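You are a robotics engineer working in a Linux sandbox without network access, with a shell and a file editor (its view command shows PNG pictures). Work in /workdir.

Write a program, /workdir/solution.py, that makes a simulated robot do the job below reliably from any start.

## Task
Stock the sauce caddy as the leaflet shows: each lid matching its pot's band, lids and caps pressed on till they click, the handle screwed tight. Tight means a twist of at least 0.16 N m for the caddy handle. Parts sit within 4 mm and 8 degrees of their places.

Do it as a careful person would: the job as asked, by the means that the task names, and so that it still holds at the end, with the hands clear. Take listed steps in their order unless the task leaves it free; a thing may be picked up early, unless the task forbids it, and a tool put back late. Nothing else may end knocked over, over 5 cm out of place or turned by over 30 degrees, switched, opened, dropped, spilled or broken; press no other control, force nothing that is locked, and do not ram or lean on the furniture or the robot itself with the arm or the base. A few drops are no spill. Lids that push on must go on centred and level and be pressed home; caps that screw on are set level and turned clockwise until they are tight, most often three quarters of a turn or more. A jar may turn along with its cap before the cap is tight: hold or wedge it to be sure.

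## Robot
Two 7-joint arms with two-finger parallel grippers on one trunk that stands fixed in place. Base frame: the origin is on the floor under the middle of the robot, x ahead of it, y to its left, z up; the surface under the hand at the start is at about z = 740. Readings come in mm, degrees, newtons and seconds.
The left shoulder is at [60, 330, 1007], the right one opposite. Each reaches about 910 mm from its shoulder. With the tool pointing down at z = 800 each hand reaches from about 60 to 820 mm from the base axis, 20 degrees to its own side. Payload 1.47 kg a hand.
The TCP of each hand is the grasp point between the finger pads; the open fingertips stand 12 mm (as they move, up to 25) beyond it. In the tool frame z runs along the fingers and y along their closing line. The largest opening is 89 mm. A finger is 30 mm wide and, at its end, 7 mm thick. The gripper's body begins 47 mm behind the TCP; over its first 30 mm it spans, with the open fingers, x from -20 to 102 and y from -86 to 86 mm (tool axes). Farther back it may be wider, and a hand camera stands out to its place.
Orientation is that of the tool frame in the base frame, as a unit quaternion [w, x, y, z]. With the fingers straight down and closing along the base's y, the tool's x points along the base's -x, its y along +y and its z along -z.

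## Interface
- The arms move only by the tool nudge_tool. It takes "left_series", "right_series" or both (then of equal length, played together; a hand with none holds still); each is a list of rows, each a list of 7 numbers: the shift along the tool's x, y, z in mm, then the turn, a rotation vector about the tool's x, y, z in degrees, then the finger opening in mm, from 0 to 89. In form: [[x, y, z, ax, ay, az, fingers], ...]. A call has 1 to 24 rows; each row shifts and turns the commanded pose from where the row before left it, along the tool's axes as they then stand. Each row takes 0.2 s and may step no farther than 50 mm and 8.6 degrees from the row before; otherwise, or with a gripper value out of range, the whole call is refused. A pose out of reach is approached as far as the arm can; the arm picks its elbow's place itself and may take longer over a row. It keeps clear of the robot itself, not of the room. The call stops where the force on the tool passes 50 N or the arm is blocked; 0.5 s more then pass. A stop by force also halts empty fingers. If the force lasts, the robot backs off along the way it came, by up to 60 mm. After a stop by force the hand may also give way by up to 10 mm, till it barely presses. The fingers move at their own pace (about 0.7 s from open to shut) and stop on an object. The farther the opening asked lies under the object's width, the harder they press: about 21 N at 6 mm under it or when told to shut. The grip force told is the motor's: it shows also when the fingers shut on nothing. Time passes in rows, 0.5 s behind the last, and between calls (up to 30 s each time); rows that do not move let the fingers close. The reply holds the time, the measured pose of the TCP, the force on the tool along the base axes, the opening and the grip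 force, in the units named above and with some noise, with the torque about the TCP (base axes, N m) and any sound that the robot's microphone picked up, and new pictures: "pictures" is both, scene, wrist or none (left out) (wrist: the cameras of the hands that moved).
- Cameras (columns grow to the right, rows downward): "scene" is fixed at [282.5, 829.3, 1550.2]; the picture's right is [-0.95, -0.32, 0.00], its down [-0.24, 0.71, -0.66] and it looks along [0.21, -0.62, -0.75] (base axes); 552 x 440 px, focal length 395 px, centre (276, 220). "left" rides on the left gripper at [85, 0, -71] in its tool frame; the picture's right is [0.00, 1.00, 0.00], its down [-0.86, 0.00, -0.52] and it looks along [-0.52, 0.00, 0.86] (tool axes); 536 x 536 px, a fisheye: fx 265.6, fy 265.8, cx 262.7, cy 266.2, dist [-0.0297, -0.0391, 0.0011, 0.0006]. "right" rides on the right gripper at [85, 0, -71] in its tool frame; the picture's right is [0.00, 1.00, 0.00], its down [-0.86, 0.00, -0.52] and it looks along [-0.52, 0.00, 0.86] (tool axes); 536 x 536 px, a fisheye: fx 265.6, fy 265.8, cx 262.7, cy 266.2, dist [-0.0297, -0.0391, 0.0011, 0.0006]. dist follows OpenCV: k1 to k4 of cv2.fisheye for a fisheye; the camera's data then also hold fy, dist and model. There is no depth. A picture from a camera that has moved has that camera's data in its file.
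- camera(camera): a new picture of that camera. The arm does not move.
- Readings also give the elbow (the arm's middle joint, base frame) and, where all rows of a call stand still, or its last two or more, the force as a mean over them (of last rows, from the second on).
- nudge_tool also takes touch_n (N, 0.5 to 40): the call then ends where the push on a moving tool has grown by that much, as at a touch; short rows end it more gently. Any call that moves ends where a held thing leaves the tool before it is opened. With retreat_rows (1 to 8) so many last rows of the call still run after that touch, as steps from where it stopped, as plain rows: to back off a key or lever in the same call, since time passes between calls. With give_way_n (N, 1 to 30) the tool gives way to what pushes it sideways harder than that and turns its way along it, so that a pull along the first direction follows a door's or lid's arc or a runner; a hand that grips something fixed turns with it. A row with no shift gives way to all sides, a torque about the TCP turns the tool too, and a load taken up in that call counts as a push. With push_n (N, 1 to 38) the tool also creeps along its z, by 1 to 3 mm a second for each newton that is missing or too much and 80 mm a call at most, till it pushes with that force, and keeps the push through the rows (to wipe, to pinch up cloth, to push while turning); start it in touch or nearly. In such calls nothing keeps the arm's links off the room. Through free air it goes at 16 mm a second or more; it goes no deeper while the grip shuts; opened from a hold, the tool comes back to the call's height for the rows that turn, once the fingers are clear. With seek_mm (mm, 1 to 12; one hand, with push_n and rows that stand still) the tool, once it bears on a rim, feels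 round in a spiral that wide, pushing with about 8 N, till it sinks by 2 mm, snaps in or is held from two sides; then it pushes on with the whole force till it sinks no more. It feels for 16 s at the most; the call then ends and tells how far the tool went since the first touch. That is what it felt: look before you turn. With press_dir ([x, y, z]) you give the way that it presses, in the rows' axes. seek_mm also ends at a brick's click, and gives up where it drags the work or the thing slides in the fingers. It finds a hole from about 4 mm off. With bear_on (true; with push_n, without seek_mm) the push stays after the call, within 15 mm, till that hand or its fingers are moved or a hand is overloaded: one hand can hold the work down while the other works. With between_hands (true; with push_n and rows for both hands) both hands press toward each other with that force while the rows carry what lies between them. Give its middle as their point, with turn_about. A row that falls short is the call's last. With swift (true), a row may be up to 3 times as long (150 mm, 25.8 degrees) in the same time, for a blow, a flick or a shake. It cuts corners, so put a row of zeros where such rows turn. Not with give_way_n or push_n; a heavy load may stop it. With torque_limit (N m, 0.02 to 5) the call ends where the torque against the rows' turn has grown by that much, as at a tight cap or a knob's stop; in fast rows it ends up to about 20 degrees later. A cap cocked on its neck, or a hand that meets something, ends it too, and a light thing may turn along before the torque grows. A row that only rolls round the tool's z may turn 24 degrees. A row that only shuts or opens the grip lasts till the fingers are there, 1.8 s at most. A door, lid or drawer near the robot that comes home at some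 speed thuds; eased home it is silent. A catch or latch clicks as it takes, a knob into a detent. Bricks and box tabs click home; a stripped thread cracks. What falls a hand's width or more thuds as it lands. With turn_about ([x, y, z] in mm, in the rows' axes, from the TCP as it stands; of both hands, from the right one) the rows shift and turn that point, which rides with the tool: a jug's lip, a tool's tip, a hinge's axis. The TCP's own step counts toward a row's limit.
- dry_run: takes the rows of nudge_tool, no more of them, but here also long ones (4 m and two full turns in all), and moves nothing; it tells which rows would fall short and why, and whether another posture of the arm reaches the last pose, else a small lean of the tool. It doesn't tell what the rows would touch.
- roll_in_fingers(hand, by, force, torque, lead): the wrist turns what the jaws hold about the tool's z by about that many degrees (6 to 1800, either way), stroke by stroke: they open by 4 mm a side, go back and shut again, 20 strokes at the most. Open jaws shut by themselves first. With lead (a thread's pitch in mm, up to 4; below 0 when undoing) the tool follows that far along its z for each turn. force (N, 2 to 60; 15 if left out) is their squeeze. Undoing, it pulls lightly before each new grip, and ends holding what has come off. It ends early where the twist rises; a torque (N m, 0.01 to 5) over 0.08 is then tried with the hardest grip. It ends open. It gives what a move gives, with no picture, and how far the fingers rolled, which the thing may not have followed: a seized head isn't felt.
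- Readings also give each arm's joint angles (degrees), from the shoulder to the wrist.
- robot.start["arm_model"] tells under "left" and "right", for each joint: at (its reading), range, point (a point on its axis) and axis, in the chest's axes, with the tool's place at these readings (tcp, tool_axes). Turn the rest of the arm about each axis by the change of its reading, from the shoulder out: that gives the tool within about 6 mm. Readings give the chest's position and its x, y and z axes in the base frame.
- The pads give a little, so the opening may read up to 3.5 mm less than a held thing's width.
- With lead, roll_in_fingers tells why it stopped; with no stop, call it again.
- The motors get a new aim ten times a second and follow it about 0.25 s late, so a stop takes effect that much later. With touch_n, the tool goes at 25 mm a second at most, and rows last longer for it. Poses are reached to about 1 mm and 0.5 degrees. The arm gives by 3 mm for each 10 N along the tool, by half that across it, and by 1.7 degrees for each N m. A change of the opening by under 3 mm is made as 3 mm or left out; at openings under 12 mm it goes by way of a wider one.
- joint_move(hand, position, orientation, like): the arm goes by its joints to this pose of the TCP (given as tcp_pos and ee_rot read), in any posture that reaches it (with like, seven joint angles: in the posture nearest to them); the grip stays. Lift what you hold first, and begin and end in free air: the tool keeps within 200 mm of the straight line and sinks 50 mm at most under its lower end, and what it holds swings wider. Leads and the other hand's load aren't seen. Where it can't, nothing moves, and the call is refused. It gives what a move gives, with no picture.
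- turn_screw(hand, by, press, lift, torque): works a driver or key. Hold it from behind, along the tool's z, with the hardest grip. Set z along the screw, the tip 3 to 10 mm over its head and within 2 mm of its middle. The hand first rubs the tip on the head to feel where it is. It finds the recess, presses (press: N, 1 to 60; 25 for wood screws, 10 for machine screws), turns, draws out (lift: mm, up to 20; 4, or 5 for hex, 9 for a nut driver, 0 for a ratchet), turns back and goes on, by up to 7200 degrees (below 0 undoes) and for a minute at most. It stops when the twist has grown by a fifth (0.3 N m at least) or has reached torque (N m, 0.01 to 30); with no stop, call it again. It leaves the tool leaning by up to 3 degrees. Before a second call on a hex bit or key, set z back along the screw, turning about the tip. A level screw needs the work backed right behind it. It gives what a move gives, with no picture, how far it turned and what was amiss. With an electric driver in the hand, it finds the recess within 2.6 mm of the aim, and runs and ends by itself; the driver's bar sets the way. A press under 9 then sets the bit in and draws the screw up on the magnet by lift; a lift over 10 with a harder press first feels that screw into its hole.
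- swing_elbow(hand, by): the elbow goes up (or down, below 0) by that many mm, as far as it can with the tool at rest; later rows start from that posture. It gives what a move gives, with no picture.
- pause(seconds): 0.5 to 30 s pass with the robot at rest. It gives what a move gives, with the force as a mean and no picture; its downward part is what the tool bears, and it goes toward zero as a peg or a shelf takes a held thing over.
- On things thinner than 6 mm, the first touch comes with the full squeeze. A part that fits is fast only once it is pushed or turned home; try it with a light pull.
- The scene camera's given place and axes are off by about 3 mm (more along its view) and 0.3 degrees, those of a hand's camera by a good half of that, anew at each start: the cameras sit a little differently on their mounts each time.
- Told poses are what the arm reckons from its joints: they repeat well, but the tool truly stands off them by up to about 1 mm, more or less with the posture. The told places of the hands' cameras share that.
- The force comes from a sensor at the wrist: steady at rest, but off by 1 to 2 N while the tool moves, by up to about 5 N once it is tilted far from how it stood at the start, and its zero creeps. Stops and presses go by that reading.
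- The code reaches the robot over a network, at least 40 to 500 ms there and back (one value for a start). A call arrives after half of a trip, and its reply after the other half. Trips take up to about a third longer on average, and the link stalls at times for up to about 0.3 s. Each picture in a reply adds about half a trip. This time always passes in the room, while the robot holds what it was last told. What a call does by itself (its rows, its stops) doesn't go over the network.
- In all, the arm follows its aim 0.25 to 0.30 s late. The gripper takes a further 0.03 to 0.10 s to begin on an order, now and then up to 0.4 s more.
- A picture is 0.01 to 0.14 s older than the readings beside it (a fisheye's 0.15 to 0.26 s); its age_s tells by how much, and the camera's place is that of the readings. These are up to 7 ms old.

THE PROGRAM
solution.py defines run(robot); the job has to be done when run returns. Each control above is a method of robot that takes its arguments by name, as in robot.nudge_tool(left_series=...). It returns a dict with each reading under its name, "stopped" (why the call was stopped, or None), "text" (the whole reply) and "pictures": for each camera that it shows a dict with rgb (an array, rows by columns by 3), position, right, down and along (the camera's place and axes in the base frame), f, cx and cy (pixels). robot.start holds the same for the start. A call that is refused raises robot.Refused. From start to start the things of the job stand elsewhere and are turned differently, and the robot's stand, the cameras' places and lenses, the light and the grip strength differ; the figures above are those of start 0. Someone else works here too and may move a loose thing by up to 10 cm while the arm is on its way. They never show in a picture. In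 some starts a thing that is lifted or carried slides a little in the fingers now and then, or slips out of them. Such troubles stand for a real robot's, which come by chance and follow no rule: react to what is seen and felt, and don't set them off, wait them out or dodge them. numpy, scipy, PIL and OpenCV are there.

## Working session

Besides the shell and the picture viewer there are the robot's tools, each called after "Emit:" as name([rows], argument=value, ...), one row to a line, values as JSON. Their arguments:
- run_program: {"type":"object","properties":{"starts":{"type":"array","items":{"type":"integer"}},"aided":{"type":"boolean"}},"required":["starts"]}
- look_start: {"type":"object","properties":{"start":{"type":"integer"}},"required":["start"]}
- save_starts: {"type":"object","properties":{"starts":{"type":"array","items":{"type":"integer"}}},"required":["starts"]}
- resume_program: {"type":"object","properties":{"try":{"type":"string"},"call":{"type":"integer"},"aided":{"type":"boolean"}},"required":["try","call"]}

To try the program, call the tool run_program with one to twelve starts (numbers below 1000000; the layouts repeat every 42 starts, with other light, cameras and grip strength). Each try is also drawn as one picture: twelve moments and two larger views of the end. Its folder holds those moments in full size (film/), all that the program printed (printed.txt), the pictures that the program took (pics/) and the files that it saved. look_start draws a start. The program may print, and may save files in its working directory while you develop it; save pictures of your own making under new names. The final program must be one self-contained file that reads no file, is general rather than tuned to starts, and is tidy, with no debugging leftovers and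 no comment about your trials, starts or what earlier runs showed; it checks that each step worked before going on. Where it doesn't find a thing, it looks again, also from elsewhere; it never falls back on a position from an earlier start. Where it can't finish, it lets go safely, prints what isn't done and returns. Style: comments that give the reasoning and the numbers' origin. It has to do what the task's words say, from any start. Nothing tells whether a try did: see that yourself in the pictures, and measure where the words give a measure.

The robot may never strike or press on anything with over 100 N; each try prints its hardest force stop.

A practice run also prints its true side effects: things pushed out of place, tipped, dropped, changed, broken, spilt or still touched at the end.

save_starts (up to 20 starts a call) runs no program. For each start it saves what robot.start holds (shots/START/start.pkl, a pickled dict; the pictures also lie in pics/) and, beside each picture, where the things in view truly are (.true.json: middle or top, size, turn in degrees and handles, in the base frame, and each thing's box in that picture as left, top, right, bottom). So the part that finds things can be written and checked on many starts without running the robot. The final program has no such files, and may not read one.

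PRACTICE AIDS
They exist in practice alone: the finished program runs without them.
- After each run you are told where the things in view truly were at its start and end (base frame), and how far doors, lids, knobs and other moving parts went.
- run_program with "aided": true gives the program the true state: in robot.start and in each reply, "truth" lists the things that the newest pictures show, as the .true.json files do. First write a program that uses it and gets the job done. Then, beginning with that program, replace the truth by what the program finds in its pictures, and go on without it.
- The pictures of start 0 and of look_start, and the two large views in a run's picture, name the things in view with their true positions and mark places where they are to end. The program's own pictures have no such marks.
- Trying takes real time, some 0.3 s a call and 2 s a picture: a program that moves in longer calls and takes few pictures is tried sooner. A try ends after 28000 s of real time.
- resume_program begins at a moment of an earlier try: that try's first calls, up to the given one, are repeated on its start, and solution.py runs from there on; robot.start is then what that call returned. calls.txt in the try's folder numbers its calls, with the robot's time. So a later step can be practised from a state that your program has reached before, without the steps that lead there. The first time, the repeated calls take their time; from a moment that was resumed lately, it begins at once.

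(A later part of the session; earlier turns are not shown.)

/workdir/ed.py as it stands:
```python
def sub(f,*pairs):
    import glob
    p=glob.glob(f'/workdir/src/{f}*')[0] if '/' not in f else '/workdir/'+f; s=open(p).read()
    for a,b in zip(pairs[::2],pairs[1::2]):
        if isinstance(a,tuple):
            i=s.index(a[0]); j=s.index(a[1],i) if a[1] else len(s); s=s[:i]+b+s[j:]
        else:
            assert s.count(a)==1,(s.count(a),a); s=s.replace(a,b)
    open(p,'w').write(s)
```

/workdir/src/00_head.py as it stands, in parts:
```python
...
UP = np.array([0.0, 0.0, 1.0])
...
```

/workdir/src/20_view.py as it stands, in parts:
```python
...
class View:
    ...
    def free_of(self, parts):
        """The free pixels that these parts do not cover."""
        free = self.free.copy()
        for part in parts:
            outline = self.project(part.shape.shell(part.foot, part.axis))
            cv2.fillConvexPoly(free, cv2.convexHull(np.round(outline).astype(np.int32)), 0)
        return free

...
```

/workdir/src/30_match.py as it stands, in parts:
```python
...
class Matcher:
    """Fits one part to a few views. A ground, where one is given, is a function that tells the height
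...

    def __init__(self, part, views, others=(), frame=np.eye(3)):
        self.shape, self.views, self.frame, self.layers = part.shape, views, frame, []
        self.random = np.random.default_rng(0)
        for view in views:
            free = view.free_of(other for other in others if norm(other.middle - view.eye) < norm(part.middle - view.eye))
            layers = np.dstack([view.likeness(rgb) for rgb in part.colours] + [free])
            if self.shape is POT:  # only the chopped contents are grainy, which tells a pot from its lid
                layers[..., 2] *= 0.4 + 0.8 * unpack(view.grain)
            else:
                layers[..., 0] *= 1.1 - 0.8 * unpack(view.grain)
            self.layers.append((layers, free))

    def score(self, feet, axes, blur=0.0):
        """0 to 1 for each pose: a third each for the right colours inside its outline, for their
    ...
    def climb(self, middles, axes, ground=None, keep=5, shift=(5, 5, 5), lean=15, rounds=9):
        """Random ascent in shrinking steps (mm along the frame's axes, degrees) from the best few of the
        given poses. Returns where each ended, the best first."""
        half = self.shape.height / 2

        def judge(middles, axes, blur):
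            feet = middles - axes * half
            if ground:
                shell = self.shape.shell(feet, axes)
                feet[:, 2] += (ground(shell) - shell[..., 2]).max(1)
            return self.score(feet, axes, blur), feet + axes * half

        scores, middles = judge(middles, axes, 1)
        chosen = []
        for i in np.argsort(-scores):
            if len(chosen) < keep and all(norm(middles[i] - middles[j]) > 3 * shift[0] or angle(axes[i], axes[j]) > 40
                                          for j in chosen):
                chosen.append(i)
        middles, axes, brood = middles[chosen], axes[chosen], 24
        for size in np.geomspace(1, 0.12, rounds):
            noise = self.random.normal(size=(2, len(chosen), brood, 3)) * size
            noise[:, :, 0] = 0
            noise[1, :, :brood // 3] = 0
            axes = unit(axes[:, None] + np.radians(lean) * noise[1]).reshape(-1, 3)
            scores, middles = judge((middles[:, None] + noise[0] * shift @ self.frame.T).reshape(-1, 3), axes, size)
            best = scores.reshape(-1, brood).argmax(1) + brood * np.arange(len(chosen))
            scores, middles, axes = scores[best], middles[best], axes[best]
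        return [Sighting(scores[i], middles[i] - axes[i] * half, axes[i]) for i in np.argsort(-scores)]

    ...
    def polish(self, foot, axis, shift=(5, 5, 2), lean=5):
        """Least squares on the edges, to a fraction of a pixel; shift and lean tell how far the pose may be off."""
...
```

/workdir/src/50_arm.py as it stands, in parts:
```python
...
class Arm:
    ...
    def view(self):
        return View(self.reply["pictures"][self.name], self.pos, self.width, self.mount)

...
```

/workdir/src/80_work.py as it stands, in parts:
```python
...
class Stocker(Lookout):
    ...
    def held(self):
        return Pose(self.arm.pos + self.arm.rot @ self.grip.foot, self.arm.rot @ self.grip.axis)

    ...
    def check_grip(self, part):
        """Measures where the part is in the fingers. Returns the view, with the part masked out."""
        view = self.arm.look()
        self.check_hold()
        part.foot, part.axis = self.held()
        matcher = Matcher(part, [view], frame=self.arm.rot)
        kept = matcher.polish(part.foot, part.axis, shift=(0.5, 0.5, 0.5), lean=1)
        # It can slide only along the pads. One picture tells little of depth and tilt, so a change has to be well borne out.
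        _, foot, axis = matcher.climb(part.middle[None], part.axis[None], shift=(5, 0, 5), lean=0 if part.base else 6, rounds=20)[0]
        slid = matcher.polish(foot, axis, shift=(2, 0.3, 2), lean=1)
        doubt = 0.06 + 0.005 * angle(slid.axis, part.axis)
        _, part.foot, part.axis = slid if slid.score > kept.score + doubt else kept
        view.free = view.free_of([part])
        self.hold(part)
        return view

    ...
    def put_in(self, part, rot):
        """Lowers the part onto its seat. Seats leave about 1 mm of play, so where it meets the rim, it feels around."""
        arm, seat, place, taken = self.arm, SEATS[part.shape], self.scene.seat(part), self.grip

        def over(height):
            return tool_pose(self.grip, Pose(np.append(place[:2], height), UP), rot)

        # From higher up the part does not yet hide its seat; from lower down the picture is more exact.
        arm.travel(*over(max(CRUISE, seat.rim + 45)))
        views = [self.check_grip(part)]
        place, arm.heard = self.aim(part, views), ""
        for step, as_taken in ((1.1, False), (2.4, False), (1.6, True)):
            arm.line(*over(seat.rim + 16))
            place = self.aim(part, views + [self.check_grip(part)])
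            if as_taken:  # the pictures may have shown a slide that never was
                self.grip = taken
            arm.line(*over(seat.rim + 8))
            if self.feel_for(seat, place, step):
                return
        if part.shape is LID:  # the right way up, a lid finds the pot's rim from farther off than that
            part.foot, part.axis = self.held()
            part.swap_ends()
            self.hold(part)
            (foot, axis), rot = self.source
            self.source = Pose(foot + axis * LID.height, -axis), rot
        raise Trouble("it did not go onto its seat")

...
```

```bash
cd /workdir && python3 - <<'E'
from ed import sub
sub('80',('        part.foot, part.axis = self.held()\n        matcher = Matcher(part, [view], frame','        view.free = view.free_of([part])'),'''        part.foot, part.axis = self.held()
        matcher, fits = Matcher(part, [view]), []
        # It may have slid down or across the pads. One picture tells little of depth, so a change has to be well borne out.
        for way, doubt in ((0 * UP, 0), (UP, 0.04), (self.arm.rot[:, 0], 0.05)):
            feet = part.foot + np.outer(np.linspace(-9, 9, 37), way)
            foot = feet[matcher.score(feet, np.tile(part.axis, (len(feet), 1)), 0.3).argmax()]
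            fit = matcher.polish(foot, part.axis, shift=(0.4, 0.4, 0.4), lean=0.4)
            fits.append(fit._replace(score=fit.score - doubt))
        _, part.foot, part.axis = max(fits, key=lambda fit: fit.score)
''','((1.1, False), (2.4, False), (1.6, True))','((1.3, False), (2.6, False), (1.8, True))')
sub('30',', others=(), frame=np.eye(3)):',', others=()):','self.shape, self.views, self.frame, self.layers = part.shape, views, frame, []','self.shape, self.views, self.layers = part.shape, views, []',
' * shift @ self.frame.T)',' * shift)',"(mm along the frame's axes, degrees)","(mm and degrees)")
E
sed -n 98,150p src/30_match.py; cat src/10_shapes.py
```

```text
        return middles.reshape(-1, 3), np.tile(axes, (len(along), 1))

    def polish(self, foot, axis, shift=(5, 5, 2), lean=5):
        """Least squares on the edges, to a fraction of a pixel; shift and lean tell how far the pose may be off."""
        start, sideways, change = (foot, axis), np.array(across(axis)), np.zeros(5)
        prior = np.diag(1 / np.array([*shift, lean, lean]) ** 2)
        half = self.shape.height / 2
        for reach in (3, 2.5, 2, 2):
            rows = []
            for view, (_, free) in zip(self.views, self.layers):
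                edges = self.shape.edges(foot[None], axis[None], view.eye, exact=True)
                pixels, normals, scale = view.trace(edges.points, edges.along, edges.over)
                found, weight = view.seek_edges(pixels, normals, reach, free)
                arms = edges.points - foot - axis * half
                moves = [*self.frame.T, *(np.cross(np.radians(np.cross(axis, way)), arms) for way in sideways)]
                ends = [view.project(edges.points + move) for move in moves] + [found]
                rows.append([np.sum((end - pixels) * normals, 1) for end in ends]
                            + [weight * np.minimum(1, edges.length * scale / 4)])
            *slopes, miss, weight = np.concatenate(rows, 1)
            slopes, step = np.array(slopes), np.zeros(5)
            for _ in range(6):
                trust = weight / (1 + ((miss - step @ slopes) / (reach / 3)) ** 2)
                step = np.linalg.solve(slopes * trust @ slopes.T + prior, slopes * trust @ miss - prior @ change)
            change += step
            axis = unit(start[1] + np.radians(change[3:]) @ sideways)
            foot = start[0] + self.frame @ change[:3] + (start[1] - axis) * half
        return Sighting(self.score(foot[None], axis[None])[0], foot, axis)


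def hollow_up(cap, views):
    """Whether a standing cap shows its hollow. That is about a third as bright as the brim, while a top is even."""
    face = cap.middle + cap.axis * np.sign(cap.axis[2]) * cap.shape.height / 2
    rays = level(np.arange(0, 360, 15))[:, :2] @ np.array(across(cap.axis))
    inside, brim = (np.array([32 * sample(view.image, view.project(face + radius * rays)).mean(1) + 10 for view in views])
                    for radius in (8, 11.3))
    return np.median(inside / brim) < 0.75


def plane_grid(low, high, height, cell):
    x, y = np.meshgrid(np.arange(low[0], high[0], cell), np.arange(low[1], high[1], cell), indexing="ij")
    return np.stack([x, y, np.full(x.shape, height)], -1)


def nearest_views(views, point, count):
    """The views that show the surroundings of a point best and from closest by."""
    around = point + 30 * level(np.arange(0, 360, 45))
    return sorted(views, key=lambda view: norm(view.eye - point) - 600 * sample(view.free, view.project(around)).mean())[:count]
# ---------------------------------------------------------------- the parts

TABLE, MAT, PLATE, HOLE_FLOOR, STUD_TOP = 740.0, 750.0, 764.0, 748.0, 780.0  # heights of the surfaces, by touch
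CLEAR = -1  # a skin whose colour tells nothing: glass, mirror steel, or the background

# For each edge point: its pose's index, its place, the edge's direction, a direction across the edge,
# the mm of edge that it stands for, and the skins behind and ahead of it in that direction.
Edges = namedtuple("Edges", "pose points along over length behind ahead")


class Shape:
    """A body of revolution. Its outline runs from the middle of the underside to the middle of the
    top, as (height, radius, skin of the stretch that follows); a skin indexes the part's colours."""

    def __init__(self, *outline):
        self.nodes = np.array([node[:2] for node in outline], float)
        self.skins = np.array([node[2] for node in outline[:-1]])
        self.height, self.radius = self.nodes.max(0)
        self.size = np.hypot(self.height / 2, self.radius)
        self.runs = np.diff(self.nodes, axis=0)
        normals = unit(self.runs)[:, ::-1] * [-1, 1]
        spots, flanks, rings = [], [], []
        for i, (start, run, skin) in enumerate(zip(self.nodes, self.runs, self.skins)):
            count = int(np.ceil(norm(run) / 6))
            for z, r in start + np.outer((np.arange(count) + 0.5) / count, run):
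                around = int(np.clip(r * 0.6, 5, 14))
                if skin != CLEAR and normals[i, 1] >= 0:
                    spots += [(z, r, *normals[i], 2 * np.pi * (k + 0.5) / around,
                               2 * np.pi * r / around * norm(run) / count, skin) for k in range(around)]
                if normals[i, 1] > 0.3:
                    flanks += [(z, r, *normals[i], side, norm(run) / count, skin) for side in (-1, 1)]
            if i:
                around = int(np.clip(start[1] * 1.4, 16, 36))
                convex = self.runs[i - 1, 1] * run[0] - self.runs[i - 1, 0] * run[1] > 0
                rings += [(*start, *normals[i - 1], *normals[i], 2 * np.pi * (k + 0.5) / around,
                           2 * np.pi * start[1] / around, self.skins[i - 1], skin, convex) for k in range(around)]
        self.spots, self.flanks, self.rings = (np.array(table).T for table in (spots, flanks, rings))
        rising = np.flatnonzero(self.runs[:, 0] > 0)
        self.wall = self.nodes[rising[0]:rising[-1] + 2]  # the outline without its hollows

    def radius_at(self, z):
        return np.interp(z, *self.wall.T)

    def distance(self, points, foot, axis):
        """How far points lie outside the body (below 0: inside)."""
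        z = (points - foot) @ axis
        r = np.sqrt(np.maximum(np.sum((points - foot) ** 2, -1) - z * z, 0))
        gap = np.full(z.shape, np.inf)
        for (z0, r0), (z1, r1) in zip(self.wall[:-1], self.wall[1:]):
            if z1 > z0:
                side, end = r - np.interp(z, (z0, z1), (r0, r1)), np.maximum(z0 - z, z - z1)
                inside = np.maximum(side, np.maximum(-z, z - self.height))
                gap = np.minimum(gap, np.where(end > 0, np.hypot(np.maximum(side, 0), end), inside))
        return gap

    def shell(self, foot, axis):
        """Points all over the outside, for one pose or a stack of them."""
        heights = np.arange(0, self.height, 12)
        z, r = np.concatenate([self.wall, np.stack([heights, self.radius_at(heights)], 1)]).repeat(12, 0).T
        a = np.arange(len(z)) * np.pi / 6
        frame = np.stack([*across(axis), axis], -2)
        return foot[..., None, :] + np.stack([r * np.cos(a), r * np.sin(a), z], 1) @ frame

    @staticmethod
    def _facing(feet, axes, eye):
        """Frames whose x points from each axis toward the eye, and the eye's place in them."""
        up = np.sum((eye - feet) * axes, 1, keepdims=True)
        out = eye - feet - up * axes + 1e-4 * across(axes)[0]
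        return np.stack([unit(out), np.cross(axes, unit(out)), axes], 1), up, norm(out)[:, None]

    def surface(self, feet, axes, eye):
        """Spots on the coloured skins, the area that each shows to the eye, and their skins."""
        frames, up, out = self._facing(feet, axes, eye)
        z, r, nz, nr, a, area, skin = self.spots
        shown = area * np.maximum(nr * (out * np.cos(a) - r) + nz * (up - z), 0) / np.hypot(up - z, out)
        return feet[:, None] + np.stack([r * np.cos(a), r * np.sin(a), z], 1) @ frames, shown, skin.astype(int)

    def edges(self, feet, axes, eye, exact=False):
        """Points on the silhouette, the sharp corners and the borders between skins, as the eye sees each pose."""
        frames, up, out = self._facing(feet, axes, eye)
        z, r, nz, nr, side, length, skin = self.flanks
        graze = (nr * r - nz * (up - z)) / (nr * out)
        flank = (np.abs(graze) < 1, z, r, side * np.arccos(np.clip(graze, -1, 1)), nz, nr, length, skin, CLEAR, True)
        z, r, nz0, nr0, nz1, nr1, a, length, skin0, skin1, convex = self.rings
        seen0, seen1 = (nr * (out * np.cos(a) - r) + nz * (up - z) > 0 for nz, nr in ((nz0, nr0), (nz1, nr1)))
        mirrors = np.abs(up - z) < 0.33 * out  # a flat end that is seen at a grazing angle shows the room
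        skin0, skin1 = np.where(mirrors & (nr0 == 0), CLEAR, skin0), np.where(mirrors & (nr1 == 0), CLEAR, skin1)
        rim = (seen0 != seen1) & (convex > 0)
        border = seen0 & seen1 & ((skin0 != skin1) | (nz0 * nz1 + nr0 * nr1 < 0.5))
        nz, nr = nz0 + nz1, nr0 + nr1
        ring = (rim | border, z, r, a, np.where(rim, nz, nr), np.where(rim, nr, -nz), length,
                np.where(seen0, skin0, skin1), np.where(rim, CLEAR, skin1), False)
        flank, ring = ([column[table[0]] for column in np.broadcast_arrays(*table[1:], np.arange(len(feet))[:, None])]
                       for table in (flank, ring))
        z, r, a, dz, dr, length, behind, ahead, on_flank, pose = (np.concatenate(pair) for pair in zip(flank, ring))
        cos, sin = np.cos(a), np.sin(a)
        local, over = np.stack([r * cos, r * sin, z], 1), np.stack([dr * cos, dr * sin, dz], 1)
        along = np.where(on_flank, [-dz * cos, -dz * sin, dr], [-sin, cos, 0 * a]).T
        if exact:
            length = length * ~self._hidden(local, np.hstack([out, 0 * out, up])[pose])
        points, along, over = (np.stack([local, along, over], 1) @ frames[pose]).transpose(1, 0, 2)
        return Edges(pose, feet[pose] + points, along, over, length, behind.astype(int), ahead.astype(int))

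    def _hidden(self, points, eye):
        """Whether the body hides points on itself: the way to the eye crosses one of its cones."""
        way = unit(eye - points)
        path = points[..., None, :] + way[..., None, :] * np.geomspace(1.5, 160, 24)[:, None]
        path = np.stack([path[..., 2], norm(path[..., :2]) + 0.3], -1)

        def left_of(a, run, b):
            return run[..., 0] * (b - a)[..., 1] - run[..., 1] * (b - a)[..., 0] > 0

        a, b = path[..., :-1, :], path[..., 1:, :]
        return np.any([(left_of(n, run, a) != left_of(n, run, b)) & (left_of(a, b - a, n) != left_of(a, b - a, n + run))
                       for n, run in zip(self.nodes, self.runs)], axis=(0, -1))


# Outlines fitted to close pictures of the parts. Skins: a pot's glass, band and contents; a lid's
# outside; a cap's outside and inside; a shaker's body and dome; the handle's wood and brass.
POT = Shape((0, 0, 0), (0, 21, 0), (2.5, 22.5, 0), (20.8, 24.4, 1), (33.1, 24.5, 0), (45.8, 23.6, CLEAR), (39.4, 23.3, 2), (39.4, 0))
LID = Shape((0, 0, 0), (0, 27.9, 0), (11, 28, 0), (11, 0))
SHAKER = Shape((0, 0, 0), (0, 15.3, 0), (50.6, 15.7, CLEAR), (60.5, 15.7, 1), (64.4, 12, 1), (66.3, 6, 1), (66.3, 0))
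CRUET = Shape((0, 0, 0), (0, 19.6, 0), (62, 19.6, 0), (79.5, 8.6, 0), (94, 8.6, 0), (94, 0))
CAP = Shape((15, 0, 1), (15, 10.3, 1), (0, 10.3, 0), (0, 13.1, 0), (17.8, 13.3, 0), (17.8, 0))
HANDLE = Shape((0, 0, 1), (0, 11.2, 1), (19.8, 11.2, 1), (19.8, 7, 0), (107.6, 7, 0), (116.5, 15.4, 0), (135.2, 15.4, 0),
               (138.4, 13.4, 0), (138.4, 0))

# The height of a part's foot where it meets the rim of its seat, and where it comes to rest when centred.
Seat = namedtuple("Seat", "rim rest")
IN_HOLE = Seat(PLATE, HOLE_FLOOR)
SEATS = {POT: IN_HOLE, SHAKER: IN_HOLE, CRUET: IN_HOLE, LID: Seat(794, 786.5), CAP: Seat(843, 831.5), HANDLE: Seat(STUD_TOP, 769)}
# The radius and height of the circle that marks a part's place on the caddy: its hole, or the stud's flange.
RIMS = {POT: (25.1, PLATE - 0.5), SHAKER: (16.6, PLATE - 0.5), CRUET: (20.6, PLATE - 0.5), HANDLE: (13.1, PLATE + 1)}
```

```bash
cd /workdir && cat src/20_view.py
```

```text
# ---------------------------------------------------------------- pictures

WOOD, TEAL = (122, 89, 60), (90, 109, 106)  # the colours of table and mats; all others are given in that light
PAPER = (190, 178, 168)


def tip_depth(opening):
    """How far the fingertips stand beyond the TCP: they swing on links 55 mm long."""
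    return np.sqrt(55.0 ** 2 - (opening / 2 - 9) ** 2) - 29.9


def finger_boxes(opening):
    """The fingers as boxes (low corner, high corner) in the tool frame: pad, rib, joint and link."""
    tip, boxes = tip_depth(opening), []
    for half_width, thickness, begin, end in ((15, 7, 0, 42), (10, 14, 14, 45), (18, 22, 42, 62), (18, 42, 52, 75)):
        for inner in (opening / 2, -opening / 2 - thickness):
            boxes.append(((-half_width, inner, tip - end), (half_width, inner + thickness, tip - begin)))
    return boxes


def box_points(low, high, spacing):
    """Points on the faces of a box."""
    ticks = [np.linspace(a, b, int(np.ceil((b - a) / spacing)) + 1) for a, b in zip(low, high)]
    grid = np.stack(np.meshgrid(*ticks), -1).reshape(-1, 3)
    return grid[np.any(np.isclose(grid, low) | np.isclose(grid, high), 1)]


def pack(image):
    """Values within +-8 as 16-bit numbers, since some dozens of views are kept at a time."""
    return np.round(np.clip(image, -8, 8) * 4000).astype(np.int16)


def unpack(values):
    return values / np.float32(4000) if values.dtype == np.int16 else values


def sample(image, pixels):
    """An image's values between its pixels; 0 outside it."""
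    count = pixels.size // 2
    flat = np.zeros((count // 512 + 1, 512, 2), np.float32)  # remap takes no very long rows
    flat.reshape(-1, 2)[:count] = pixels.reshape(-1, 2)
    values = cv2.remap(image, flat, None, cv2.INTER_LINEAR).reshape(-1, *image.shape[2:])
    return unpack(values[:count]).reshape(pixels.shape[:-1] + image.shape[2:])


def tone(rgb):
    """A colour as two opponent values that do not change with the light, and its log brightness."""
    red, green, blue = np.moveaxis(np.asarray(rgb, np.float32), -1, 0)
    mean = (red + green + blue) / 3
    return np.stack([0.707 * (red - green) / mean, 0.408 * (red + green - 2 * blue) / mean, np.log(mean)], -1)


def contrast(rise, brightness):
    """The strength of a step in colour. Shadows and grain change only the brightness, so that counts half."""
    return norm(rise - 0.5 * rise.mean(-1, keepdims=True)) / (brightness + 25)


class View:
    """A hand camera's picture with its geometry."""

    PLACE = np.array([85.0, 0.0, -70.5])  # the camera's nominal place and axes in the tool frame
    AXES = np.array([[0.0, 1.0, 0.0], [-0.856, 0.0, -0.517], [-0.517, 0.0, 0.856]])

    def __init__(self, picture, tcp, opening, mount):
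        self.picture, self.tcp = picture, np.array(tcp)
        self.tool = np.array([picture[name] for name in ("right", "down", "along")]).T @ self.AXES
        self.remount(mount)
        # What shows the room: the rows above the gripper's body, within the fisheye's circle, less the fingers.
        self.image = cv2.GaussianBlur(picture["rgb"][:420].astype(np.float32), (0, 0), 0.7)
        free = cv2.circle(np.zeros(self.image.shape[:2], np.uint8), (round(picture["cx"]), round(picture["cy"])), 260, 1, -1)
        free[-1] = 0
        for box in finger_boxes(opening):
            corners = self.project(self.tcp + box_points(*box, 15) @ self.tool.T)
            cv2.fillConvexPoly(free, cv2.convexHull(np.round(corners).astype(np.int32)), 0)
        self.free = cv2.erode(free, np.ones((5, 5), np.uint8)).astype(np.float32)
        self.tones = pack(self._balance())
        self.common = self._commonness()
        self.lines, self.grain = map(pack, self._structure())
        self.image = pack(self.image / 32)

    def _balance(self):
        """Each pixel's tone under even white light. Wood and mats fill most of every picture, so
        they tell the camera's colour cast and how the light falls."""
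        rgb = self.image + 8  # keeps the grain in the darkest places from looking like colour
        off = np.log(rgb[::4, ::4]) - np.log([WOOD, TEAL])[:, None, None]
        lit, cast = off.mean(3), np.zeros(3)
        off -= lit[..., None]
        for width in (0.12, 0.08, 0.06):
            weight = np.exp(-0.5 * (norm(off - cast) / width) ** 2) * self.free[::4, ::4]
            cast = np.tensordot(weight, off, 3) / (weight.sum() + 10)
        lit, weight = (weight * lit).sum(0), weight.sum(0)
        overall = lit.sum() / (weight.sum() + 1)
        light = (cv2.GaussianBlur(lit, (0, 0), 8) + 0.02 * overall) / (cv2.GaussianBlur(weight, (0, 0), 8) + 0.02)
        return tone(rgb / np.exp(cast) / np.exp(cv2.resize(light, rgb.shape[1::-1]))[..., None])

    def _commonness(self):
        """How often each pixel's tone occurs in this picture, as a density."""
        cell = np.array([0.04, 0.04, 0.15])
        index = tuple(np.moveaxis(np.clip((unpack(self.tones) - [-1, -0.8, 2]) / cell, 0, [71, 63, 31]).astype(int), -1, 0))
        shape = (72, 64, 32)
        counts = np.bincount(np.ravel_multi_index(index, shape).ravel(), self.free.ravel(), np.prod(shape))
        return (gaussian_filter(counts.reshape(shape), 0.6) / (counts.sum() * cell.prod())).astype(np.float16)[index]

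    def _structure(self):
        """From the structure tensor: each pixel's edge as (cos, sin) of twice its normal's angle, scaled
        by how well it stands out, sharp and blurred; and how grainy the picture is there, 0 to 1."""
        scale = 4 * (cv2.GaussianBlur(self.image.mean(2), (0, 0), 2)[..., None] + 25)
        dx, dy = (cv2.Sobel(self.image - 0.5 * self.image.mean(2, keepdims=True), -1, *order) / scale for order in ((1, 0), (0, 1)))
        tensor = np.dstack([np.sum(dx * dx - dy * dy, 2), np.sum(2 * dx * dy, 2), np.sum(dx * dx + dy * dy, 2)])
        wide = cv2.GaussianBlur(tensor, (0, 0), 2)
        lines = tensor[..., :2] / (0.6 * tensor[..., 2:] + wide[..., 2:] + 0.06 ** 2)
        grain = wide[..., 2] - norm(wide[..., :2])
        return np.dstack([lines, 1.6 * cv2.GaussianBlur(lines, (0, 0), 2.5)]), grain / (grain + 0.15 * wide[..., 2] + 0.04 ** 2)

    def likeness(self, rgb):
        """For each pixel, the chance that it shows this colour rather than anything else."""
        mean = tone(rgb)
        depth = norm(mean[:2])
        cos, sin = unit(mean[:2] + 1e-4).astype(np.float32)
        x, y, bright = np.moveaxis(unpack(self.tones) - mean, -1, 0)
        # The hue holds well, sheen washes a colour out, and the sides of a thing are darker than its top.
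        spread = np.float32([0.035 + 0.05 * depth, 0.04 + 0.25 * depth, 0.33])
        bright = np.maximum(bright, 0.65 * bright)
        far = ((y * cos - x * sin) / spread[0]) ** 2 + ((x * cos + y * sin) / spread[1]) ** 2 + (bright / spread[2]) ** 2
        density = 0.07 / spread.prod() / np.square(np.square(1 + far / 5))  # Student's t, for highlights
        return density / (density + 2 * self.common.astype(np.float32) + 0.3)

    def remount(self, mount):
        """Places the camera, given how it sits off its nominal mount (shift and turn, tool frame)."""
        self.eye = self.tcp + self.tool @ (self.PLACE + mount[:3])
        self.axes = self.AXES @ Rotation.from_rotvec(np.radians(mount[3:])).as_matrix() @ self.tool.T

    def project(self, points):
        lens, k = self.picture, self.picture["dist"]
        x, y, z = np.moveaxis((points - self.eye) @ self.axes.T, -1, 0)
        off = np.sqrt(x * x + y * y) + 1e-9
        a = np.minimum(np.arctan2(off, z), 1.3)  # the lens model folds back beyond the picture's edge
        a2 = a * a
        scale = a * (1 + a2 * (k[0] + a2 * (k[1] + a2 * (k[2] + a2 * k[3])))) / off
        return np.stack([lens["cx"] + lens["f"] * scale * x, lens["cy"] + lens["fy"] * scale * y], -1)

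    def free_of(self, parts):
        """The free pixels that these parts do not cover."""
        free = self.free.copy()
        for part in parts:
            outline = self.project(part.shape.shell(part.foot, part.axis))
            cv2.fillConvexPoly(free, cv2.convexHull(np.round(outline).astype(np.int32)), 0)
        return free

    def trace(self, points, along, over):
        """Edge points in the picture, their unit normals there, and the pixels that 1 mm of edge takes."""
        pixels = self.project(points)
        normals = (self.project(points + along) - pixels)[..., ::-1] * [1, -1]
        flip = np.sign(np.sum(np.cross(along, points - self.eye) * over, -1))
        return pixels, unit(normals) * flip[..., None], norm(normals)

    def seek_edges(self, pixels, normals, reach, free, brighter=False):
        """The sharpest step in colour near each expected edge point, and a weight for it.
        `brighter` marks the points where only a step from dark to bright counts."""
        steps = np.arange(-reach - 1, reach + 1.01, 0.25)
        line = pixels[:, None] + steps[:, None] * normals[:, None]
        colours = 32 * sample(self.image, line)
        rise = colours[:, 8:] - colours[:, :-8]
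        sharp = contrast(rise, colours.mean((1, 2))[:, None]) * np.where(brighter, np.sign(rise.mean(2)).T, 1).T
        sharp = cv2.GaussianBlur(sharp, (7, 1), 1.5)
        peaks = (sharp[:, 1:-1] >= sharp[:, :-2]) & (sharp[:, 1:-1] > sharp[:, 2:])
        steps = steps[5:-5]
        merit = peaks * sharp[:, 1:-1] * np.exp(-0.5 * (steps / reach) ** 2)
        weight = np.clip((merit.max(1) - 0.03) / 0.12, 0, 1) * (sample(free, line).min(1) > 0.9)
        return pixels + steps[merit.argmax(1), None] * normals, weight
```

```bash
cd /workdir && grep -n "frame" src/30_match.py && cat ed.py && cat build.py && wc -l src/*
```

```text
112:                moves = [*self.frame.T, *(np.cross(np.radians(np.cross(axis, way)), arms) for way in sideways)]
123:            foot = start[0] + self.frame @ change[:3] + (start[1] - axis) * half
def sub(f,*pairs):
    import glob
    p=glob.glob(f'/workdir/src/{f}*')[0] if '/' not in f else '/workdir/'+f; s=open(p).read()
    for a,b in zip(pairs[::2],pairs[1::2]):
        if isinstance(a,tuple):
            i=s.index(a[0]); j=s.index(a[1],i) if a[1] else len(s); s=s[:i]+b+s[j:]
        else:
            assert s.count(a)==1,(s.count(a),a); s=s.replace(a,b)
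    open(p,'w').write(s)
import glob,sys
# python3 build.py [extra files]: concatenates src/*.py and extras into solution.py
parts=[open(f).read().rstrip('\n') for f in sorted(glob.glob('/workdir/src/*.py'))+sys.argv[1:]]
open('/workdir/solution.py','w').write('\n\n\n'.join(parts)+'\n')
   65 src/00_head.py
  133 src/10_shapes.py
   41 src/15_parts.py
  170 src/20_view.py
  144 src/30_match.py
  295 src/40_scene.py
  225 src/50_arm.py
  158 src/60_plan.py
  121 src/70_job.py
  290 src/80_work.py
 1642 total
```

```bash
cd /workdir && cat src/30_match.py
```

```text
# ---------------------------------------------------------------- finding a part

Sighting = namedtuple("Sighting", "score foot axis")
SEEN, SURE = 0.2, 0.36  # bare table scores about 0.1, a look-alike up to 0.3, and the right part 0.3 to 0.75


class Matcher:
    """Fits one part to a few views. A ground, where one is given, is a function that tells the height
    of what lies under some points; the part is then taken to rest on it."""

    def __init__(self, part, views, others=()):
        self.shape, self.views, self.layers = part.shape, views, []
        self.random = np.random.default_rng(0)
        for view in views:
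            free = view.free_of(other for other in others if norm(other.middle - view.eye) < norm(part.middle - view.eye))
            layers = np.dstack([view.likeness(rgb) for rgb in part.colours] + [free])
            if self.shape is POT:  # only the chopped contents are grainy, which tells a pot from its lid
                layers[..., 2] *= 0.4 + 0.8 * unpack(view.grain)
            else:
                layers[..., 0] *= 1.1 - 0.8 * unpack(view.grain)
            self.layers.append((layers, free))

    def score(self, feet, axes, blur=0.0):
        """0 to 1 for each pose: a third each for the right colours inside its outline, for their
        ending at the outline, and for edges that run along it. Blur (0 to 1) forgives a few pixels."""
        sums = np.zeros((4, len(feet)))
        for view, (layers, _) in zip(self.views, self.layers):
            near = 1 / norm(feet + axes * self.shape.height / 2 - view.eye) ** 2
            points, area, skins = self.shape.surface(feet, axes, view.eye)
            seen = sample(layers, view.project(points))
            sums[0] += near * np.sum(area * seen[..., -1] * seen[:, np.arange(len(skins)), skins], 1)
            sums[1] += near * np.sum(area * (0.1 + 0.9 * seen[..., -1]), 1)
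            edges = self.shape.edges(feet, axes, view.eye)
            pixels, normals, scale = view.trace(edges.points, edges.along, edges.over)
            behind, ahead = (sample(layers, pixels + side * (1.5 + 2 * blur) * normals) for side in (-1, 1))
            rows, (cos, sin) = np.arange(len(pixels)), normals.T
            change = ((behind - ahead)[rows, edges.behind] * (edges.behind != CLEAR)
                      + (ahead - behind)[rows, edges.ahead] * (edges.ahead != CLEAR))
            line = np.sum(sample(view.lines, pixels).reshape(-1, 2, 2).T * np.array([cos * cos - sin * sin, 2 * cos * sin])[:, None], 0)
            value = np.minimum(change, 1) + [1 - blur, blur] @ line * np.where(edges.behind == edges.ahead, 1.6, 1)
            length = edges.length * scale * norm(edges.points - view.eye)
            free = behind[:, -1] * ahead[:, -1]
            sums[2] += near * np.bincount(edges.pose, length * free * value, len(feet))
            sums[3] += near * np.bincount(edges.pose, length * (0.1 + 0.9 * free), len(feet))
        return (sums[0] / (sums[1] + 1e-9) + sums[2] / (sums[3] + 1e-9)) / 3

    def climb(self, middles, axes, ground=None, keep=5, shift=(5, 5, 5), lean=15, rounds=9):
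        """Random ascent in shrinking steps (mm and degrees) from the best few of the
        given poses. Returns where each ended, the best first."""
        half = self.shape.height / 2

        def judge(middles, axes, blur):
            feet = middles - axes * half
            if ground:
                shell = self.shape.shell(feet, axes)
                feet[:, 2] += (ground(shell) - shell[..., 2]).max(1)
            return self.score(feet, axes, blur), feet + axes * half

        scores, middles = judge(middles, axes, 1)
        chosen = []
        for i in np.argsort(-scores):
            if len(chosen) < keep and all(norm(middles[i] - middles[j]) > 3 * shift[0] or angle(axes[i], axes[j]) > 40
                                          for j in chosen):
                chosen.append(i)
        middles, axes, brood = middles[chosen], axes[chosen], 24
        for size in np.geomspace(1, 0.12, rounds):
            noise = self.random.normal(size=(2, len(chosen), brood, 3)) * size
            noise[:, :, 0] = 0
            noise[1, :, :brood // 3] = 0
            axes = unit(axes[:, None] + np.radians(lean) * noise[1]).reshape(-1, 3)
            scores, middles = judge((middles[:, None] + noise[0] * shift).reshape(-1, 3), axes, size)
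            best = scores.reshape(-1, brood).argmax(1) + brood * np.arange(len(chosen))
            scores, middles, axes = scores[best], middles[best], axes[best]
        return [Sighting(scores[i], middles[i] - axes[i] * half, axes[i]) for i in np.argsort(-scores)]

    def blobs(self, grid, likely):
        """Points of a level grid where the views show a patch of one of the part's colours."""
        total, weights = 0, 1e-14
        for view, (layers, _) in zip(self.views, self.layers):
            seen = sample(layers, view.project(grid))
            weight = seen[..., -1:] / norm(grid - view.eye)[..., None] ** 4
            total, weights = total + weight * seen[..., :-1], weights + weight
        spots, width = [], 0.5 * self.shape.radius / norm(grid[1, 0] - grid[0, 0])
        for patch in np.moveaxis(total / weights, -1, 0)[::-1]:
            blob = (gaussian_filter(patch, width) - 0.8 * gaussian_filter(patch, 2.5 * width)) * likely(grid)
            peaks = (blob == cv2.dilate(blob, np.ones((13, 13), np.uint8))) & (blob > 0.25 * blob.max())
            spots += [spot for spot in grid[peaks][np.argsort(-blob[peaks])[:5]]
                      if all(norm(spot - other) > 15 for other in spots)]
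        return spots

    def poses_at(self, spot):
        """Middles and axes of the ways in which the part could stand, lean or lie at a spot."""
        slim = self.shape.height > 4 * self.shape.radius
        lying = level(np.arange(0, 360, 12 if slim else 30))
        axes = np.concatenate([[UP] * 3, lying, unit(lying[::2] + UP)])
        along = np.linspace(-0.42, 0.42, 5 if slim else 3) * self.shape.height
        middles = spot + along[:, None, None] * axes + self.random.normal(size=(len(along), len(axes), 3)) * 2
        return middles.reshape(-1, 3), np.tile(axes, (len(along), 1))

    def polish(self, foot, axis, shift=(5, 5, 2), lean=5):
        """Least squares on the edges, to a fraction of a pixel; shift and lean tell how far the pose may be off."""
        start, sideways, change = (foot, axis), np.array(across(axis)), np.zeros(5)
        prior = np.diag(1 / np.array([*shift, lean, lean]) ** 2)
        half = self.shape.height / 2
        for reach in (3, 2.5, 2, 2):
            rows = []
            for view, (_, free) in zip(self.views, self.layers):
                edges = self.shape.edges(foot[None], axis[None], view.eye, exact=True)
                pixels, normals, scale = view.trace(edges.points, edges.along, edges.over)
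                found, weight = view.seek_edges(pixels, normals, reach, free)
                arms = edges.points - foot - axis * half
                moves = [*self.frame.T, *(np.cross(np.radians(np.cross(axis, way)), arms) for way in sideways)]
                ends = [view.project(edges.points + move) for move in moves] + [found]
                rows.append([np.sum((end - pixels) * normals, 1) for end in ends]
                            + [weight * np.minimum(1, edges.length * scale / 4)])
            *slopes, miss, weight = np.concatenate(rows, 1)
            slopes, step = np.array(slopes), np.zeros(5)
            for _ in range(6):
                trust = weight / (1 + ((miss - step @ slopes) / (reach / 3)) ** 2)
                step = np.linalg.solve(slopes * trust @ slopes.T + prior, slopes * trust @ miss - prior @ change)
            change += step
            axis = unit(start[1] + np.radians(change[3:]) @ sideways)
            foot = start[0] + self.frame @ change[:3] + (start[1] - axis) * half
        return Sighting(self.score(foot[None], axis[None])[0], foot, axis)


def hollow_up(cap, views):
    """Whether a standing cap shows its hollow. That is about a third as bright as the brim, while a top is even."""
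    face = cap.middle + cap.axis * np.sign(cap.axis[2]) * cap.shape.height / 2
    rays = level(np.arange(0, 360, 15))[:, :2] @ np.array(across(cap.axis))
    inside, brim = (np.array([32 * sample(view.image, view.project(face + radius * rays)).mean(1) + 10 for view in views])
                    for radius in (8, 11.3))
    return np.median(inside / brim) < 0.75


def plane_grid(low, high, height, cell):
    x, y = np.meshgrid(np.arange(low[0], high[0], cell), np.arange(low[1], high[1], cell), indexing="ij")
    return np.stack([x, y, np.full(x.shape, height)], -1)


def nearest_views(views, point, count):
    """The views that show the surroundings of a point best and from closest by."""
    around = point + 30 * level(np.arange(0, 360, 45))
    return sorted(views, key=lambda view: norm(view.eye - point) - 600 * sample(view.free, view.project(around)).mean())[:count]
```

```bash
cd /workdir && python3 - <<'E'
from ed import sub
sub('30','*self.frame.T','*np.eye(3)','self.frame @ change[:3]','change[:3]')
E
grep -n "frame" src/*.py | head; python3 build.py; python3 -c "import solution"; python3 -m pyflakes solution.py 2>&1 | head; cat t25.py; cat src/00_head.py src/70_job.py
```

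```text
src/00_head.py:6:take to its hole, is first set down on a free spot. Units: mm, degrees and newtons, in the base frame.
src/10_shapes.py:61:        frame = np.stack([*across(axis), axis], -2)
src/10_shapes.py:62:        return foot[..., None, :] + np.stack([r * np.cos(a), r * np.sin(a), z], 1) @ frame
src/10_shapes.py:73:        frames, up, out = self._facing(feet, axes, eye)
src/10_shapes.py:76:        return feet[:, None] + np.stack([r * np.cos(a), r * np.sin(a), z], 1) @ frames, shown, skin.astype(int)
src/10_shapes.py:80:        frames, up, out = self._facing(feet, axes, eye)
src/10_shapes.py:101:        points, along, over = (np.stack([local, along, over], 1) @ frames[pose]).transpose(1, 0, 2)
src/15_parts.py:6:        self.place = np.array([*place, 0.0])  # in the caddy's frame, whose x runs along its long side
src/20_view.py:13:    """The fingers as boxes (low corner, high corner) in the tool frame: pad, rib, joint and link."""
src/20_view.py:61:    PLACE = np.array([85.0, 0.0, -70.5])  # the camera's nominal place and axes in the tool frame
python3.13: No module named pyflakes
# replay check_grip on recorded grips: prints those that change or differ from truth
from dv import *
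from types import SimpleNamespace as NS
for a in sys.argv[1:]:
    run,ks=a.split(':'); R,P=rec(run)
    for k in map(int,ks.split(',')):
        r=R[k]; v=UV(P[r[2][0]]); s=Stocker.__new__(Stocker); s.arm=NS(look=lambda:v,pos=v.tcp,rot=Rotation.from_matrix(v.tool).as_matrix(),width=r[3][2]); s.grip=Grip(*r[3]); p={p.name:p for p in parts_in_order()}[r[1]]
        s.check_grip(p); f,ax=s.held()
        print(run[9:],k,r[1],'d',(s.grip.foot-r[3][0]).round(1),round(angle(s.grip.axis,r[3][1])),r[5] and (r[5]['centre']-f-ax*p.shape.height/2).round(1))
"""Stock the sauce caddy: pots, lids, shakers, cruets, caps and the handle, in the leaflet's order.

Every part is a body of revolution, so its pose is a foot point and an axis. Parts are found by
fitting their shapes and colours to the hand cameras' pictures. A small planner picks a grip that is
in reach and clear of the neighbours; a part that lies on its side, or that only the other arm can
take to its hole, is first set down on a free spot. Units: mm, degrees and newtons, in the base frame.
"""
from collections import namedtuple

import cv2
import numpy as np
from scipy.ndimage import gaussian_filter, percentile_filter
from scipy.optimize import least_squares, linear_sum_assignment
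from scipy.spatial.transform import Rotation

# ---------------------------------------------------------------- geometry

UP = np.array([0.0, 0.0, 1.0])
DOWN = np.diag([-1.0, 1.0, -1.0])  # tool axes with the fingers down and the camera toward the robot


def unit(v):
    v = np.asarray(v, float)
    return v / np.maximum(np.linalg.norm(v, axis=-1, keepdims=True), 1e-9)


def norm(v):
    return np.linalg.norm(v, axis=-1)


def turn(axis, degrees):
    """Rotation matrix (or a stack of them) about a unit axis."""
    return Rotation.from_rotvec(np.radians(np.asarray(degrees, float))[..., None] * axis).as_matrix()


def turn_vector(matrix):
    return np.degrees(Rotation.from_matrix(matrix).as_rotvec())


def angle(a, b):
    return np.degrees(np.arccos(np.clip(np.sum(unit(a) * unit(b), -1), -1, 1)))


def level(degrees):
    """Horizontal unit vector(s) with this heading."""
    a = np.radians(degrees)
    return np.stack([np.cos(a), np.sin(a), 0 * a], -1)


def heading(v):
    return np.degrees(np.arctan2(v[..., 1], v[..., 0]))


def across(axis):
    """Two unit vectors square to the axis and to each other."""
    other = np.where(np.abs(axis[..., 2:]) < 0.7, UP, [0.0, 1.0, 0.0])
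    first = unit(np.cross(other, axis))
    return first, np.cross(axis, first)


def swing(a, b):
    """The smallest rotation that takes direction a to direction b."""
    pivot = np.cross(a, b)
    return turn(unit(pivot) if norm(pivot) > 1e-6 else across(a)[0], angle(a, b))

# ---------------------------------------------------------------- looking around


class Lookout:
    """Moves the hand cameras about and keeps the scene up to date."""

    def __init__(self, robot):
        self.scene = Scene()
        self.arms = [Arm(robot, name, self.scene) for name in ("left", "right")]

    def use(self, arm):
        """Gives one arm the table."""
        for other in self.arms:
            if other is not arm:
                other.park()
        return arm

    def nearest_arm(self, point):
        return min(self.arms, key=lambda arm: norm(arm.chain.shoulder - point))

    def views_of(self, arm, target, distance, bearings, slope=0.7):
        """Pictures of a point from these sides, 35 degrees off the vertical unless the slope says
        otherwise. A bearing of 0 is the side away from the shoulder."""
        views = []
        for bearing in bearings:
            pose = arm.viewpoint(target, distance, UP + slope * level(heading(target - arm.chain.shoulder) + bearing))
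            try:
                if pose:
                    self.use(arm).travel(*pose)
                    if arm.opening < OPEN:  # shut fingers would hide the middle of the picture
                        arm.set_fingers(OPEN)
                    views.append(arm.look())
            except Trouble as trouble:
                print(f"A view was left out: {trouble}")
        return views

    def first_look(self):
        """Finds caddy and leaflet from above the leaflet's top, where the hands can meet nothing."""
        scene, views = self.scene, [arm.view() for arm in self.arms]
        for arm in self.arms:
            arm.line(np.append(arm.pos[:2], max(arm.pos[2], 1060)), arm.rot)
        for x, y in ((520, 220), (400, 150), (620, 330)):
            for arm in sorted(self.arms, key=lambda arm: arm.pos[1] * arm.side):
                arm.cross(np.array([x, y * arm.side, 1070.0]), turn(UP, 75 * arm.side) @ DOWN)
                views.append(arm.look())
            agreement, scene.caddy, _ = scene.search_caddy(views)
            scene.leaflet = find_board(views, leaflet_at, (*scene.caddy.middle[:2] + [220, 0], 0), PAPER)
            if agreement > 0.5 and scene.leaflet:
                return views
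        raise Trouble("the caddy and its leaflet were not found")

    def calibrate(self, arm):
        """The caddy's holes, seen from four sides and two distances, tell how the camera sits on its mount."""
        target = self.scene.caddy.middle
        way = target - arm.chain.shoulder
        target = target - unit(way * [1, 1, 0]) * np.clip(norm(way[:2]) - 590, 0, 110)
        views = self.views_of(arm, target, 300, (-135, 45)) + self.views_of(arm, target, 225, (135, -45))
        agreement, caddy, mount = self.scene.fit_caddy(views, self.scene.caddy, arm.mount)
        if agreement > 0.5:
            arm.mount, self.scene.caddy = mount, caddy
        return views

    def find_caddy(self):
        """Makes sure of the caddy's place after a step has gone wrong: it is as loose as the parts."""
        scene = self.scene
        for distance, bearings in ((260, (-120, 120)), (330, (-90, 180, 90))):
            views = self.views_of(self.nearest_arm(scene.caddy.middle), scene.caddy.middle, distance, bearings, slope=0.4)
            agreement, caddy, _ = scene.search_caddy(views) if views else (0, None, None)
            if agreement > 0.5:
                scene.move_caddy(caddy)
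                return

    def sweep(self, arm, ahead=0, aside=0):
        """Pictures from straight above that cover this arm's mat and a hand's length around it."""
        spots = [(x, 200) for x in (-150, -30, 90, 200)] + [(x, 390) for x in (200, 90, -30, -150)]
        return [view for x, y in spots for view in self.views_of(
            arm, self.scene.caddy.middle + [x + ahead, (y + aside) * arm.side, 0], 235, [0], slope=0)]

    def survey(self):
        """Finds everything, and makes sure of the parts that were hard to tell, since the hands have to keep clear of all."""
        scene = self.scene
        self.first_look()
        views = [view for arm in self.arms[::-1] for view in self.calibrate(arm) + self.sweep(arm)]
        x, y, _ = scene.caddy.middle
        scene.leaflet = find_board(views, leaflet_at, (x + 220, y, 0), PAPER) or scene.leaflet
        mats = []
        for arm in self.arms:
            guess = (x - 20, y + 310 * arm.side, 0)
            mats.append(find_board(views, mat_at, guess, TEAL) or find_board(self.sweep(arm, 0, 60), mat_at, guess, TEAL))
        if not all(mats):
            raise Trouble("a mat was not found")
        scene.set_mats(*mats)
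        scene.identify(scene.parts, views, scene.caddy.middle, 700, 0.6 * SEEN)
        for part in scene.parts:
            if part.score < SURE:
                self.locate(part)

    def search_table(self, offset):
        """Identifies all loose parts anew. An offset takes the cameras farther out, where a part may have rolled."""
        scene, views = self.scene, []
        for arm in self.arms:
            views += self.views_of(arm, scene.caddy.middle, 260, (-120, 120), slope=0.4) + self.sweep(arm, 2 * offset, offset)
        return scene.identify(scene.loose(), views, scene.caddy.middle, 800, 0.6 * SEEN)

    def locate(self, part):
        """Looks at a part from three sides, which also shows its neighbours. Where it is not, it is
        sought around there and then all over the table. Tells whether it was found."""
        scene = self.scene
        for attempt in range(7):
            if part.foot is None and part in self.search_table((20, 0, 50, 100)[attempt % 4]):
                continue
            spot = part.middle
            views = self.views_of(self.nearest_arm(spot), spot, 220, np.array([-120, 0, 120]) + 25 * attempt)
            lost = [other for other in scene.others() if not other.done and norm(other.middle - spot) < 110
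                    and not (views and scene.refit(other, views, other is part))]
            missing = scene.identify(lost, views, spot, 220, 0.8 * SURE) if views else lost
            if part not in lost:
                return True
            if part in missing or attempt % 3 == 2:
                part.foot, part.ruled_out = None, part.ruled_out[-2:] + [spot]
        return False
```

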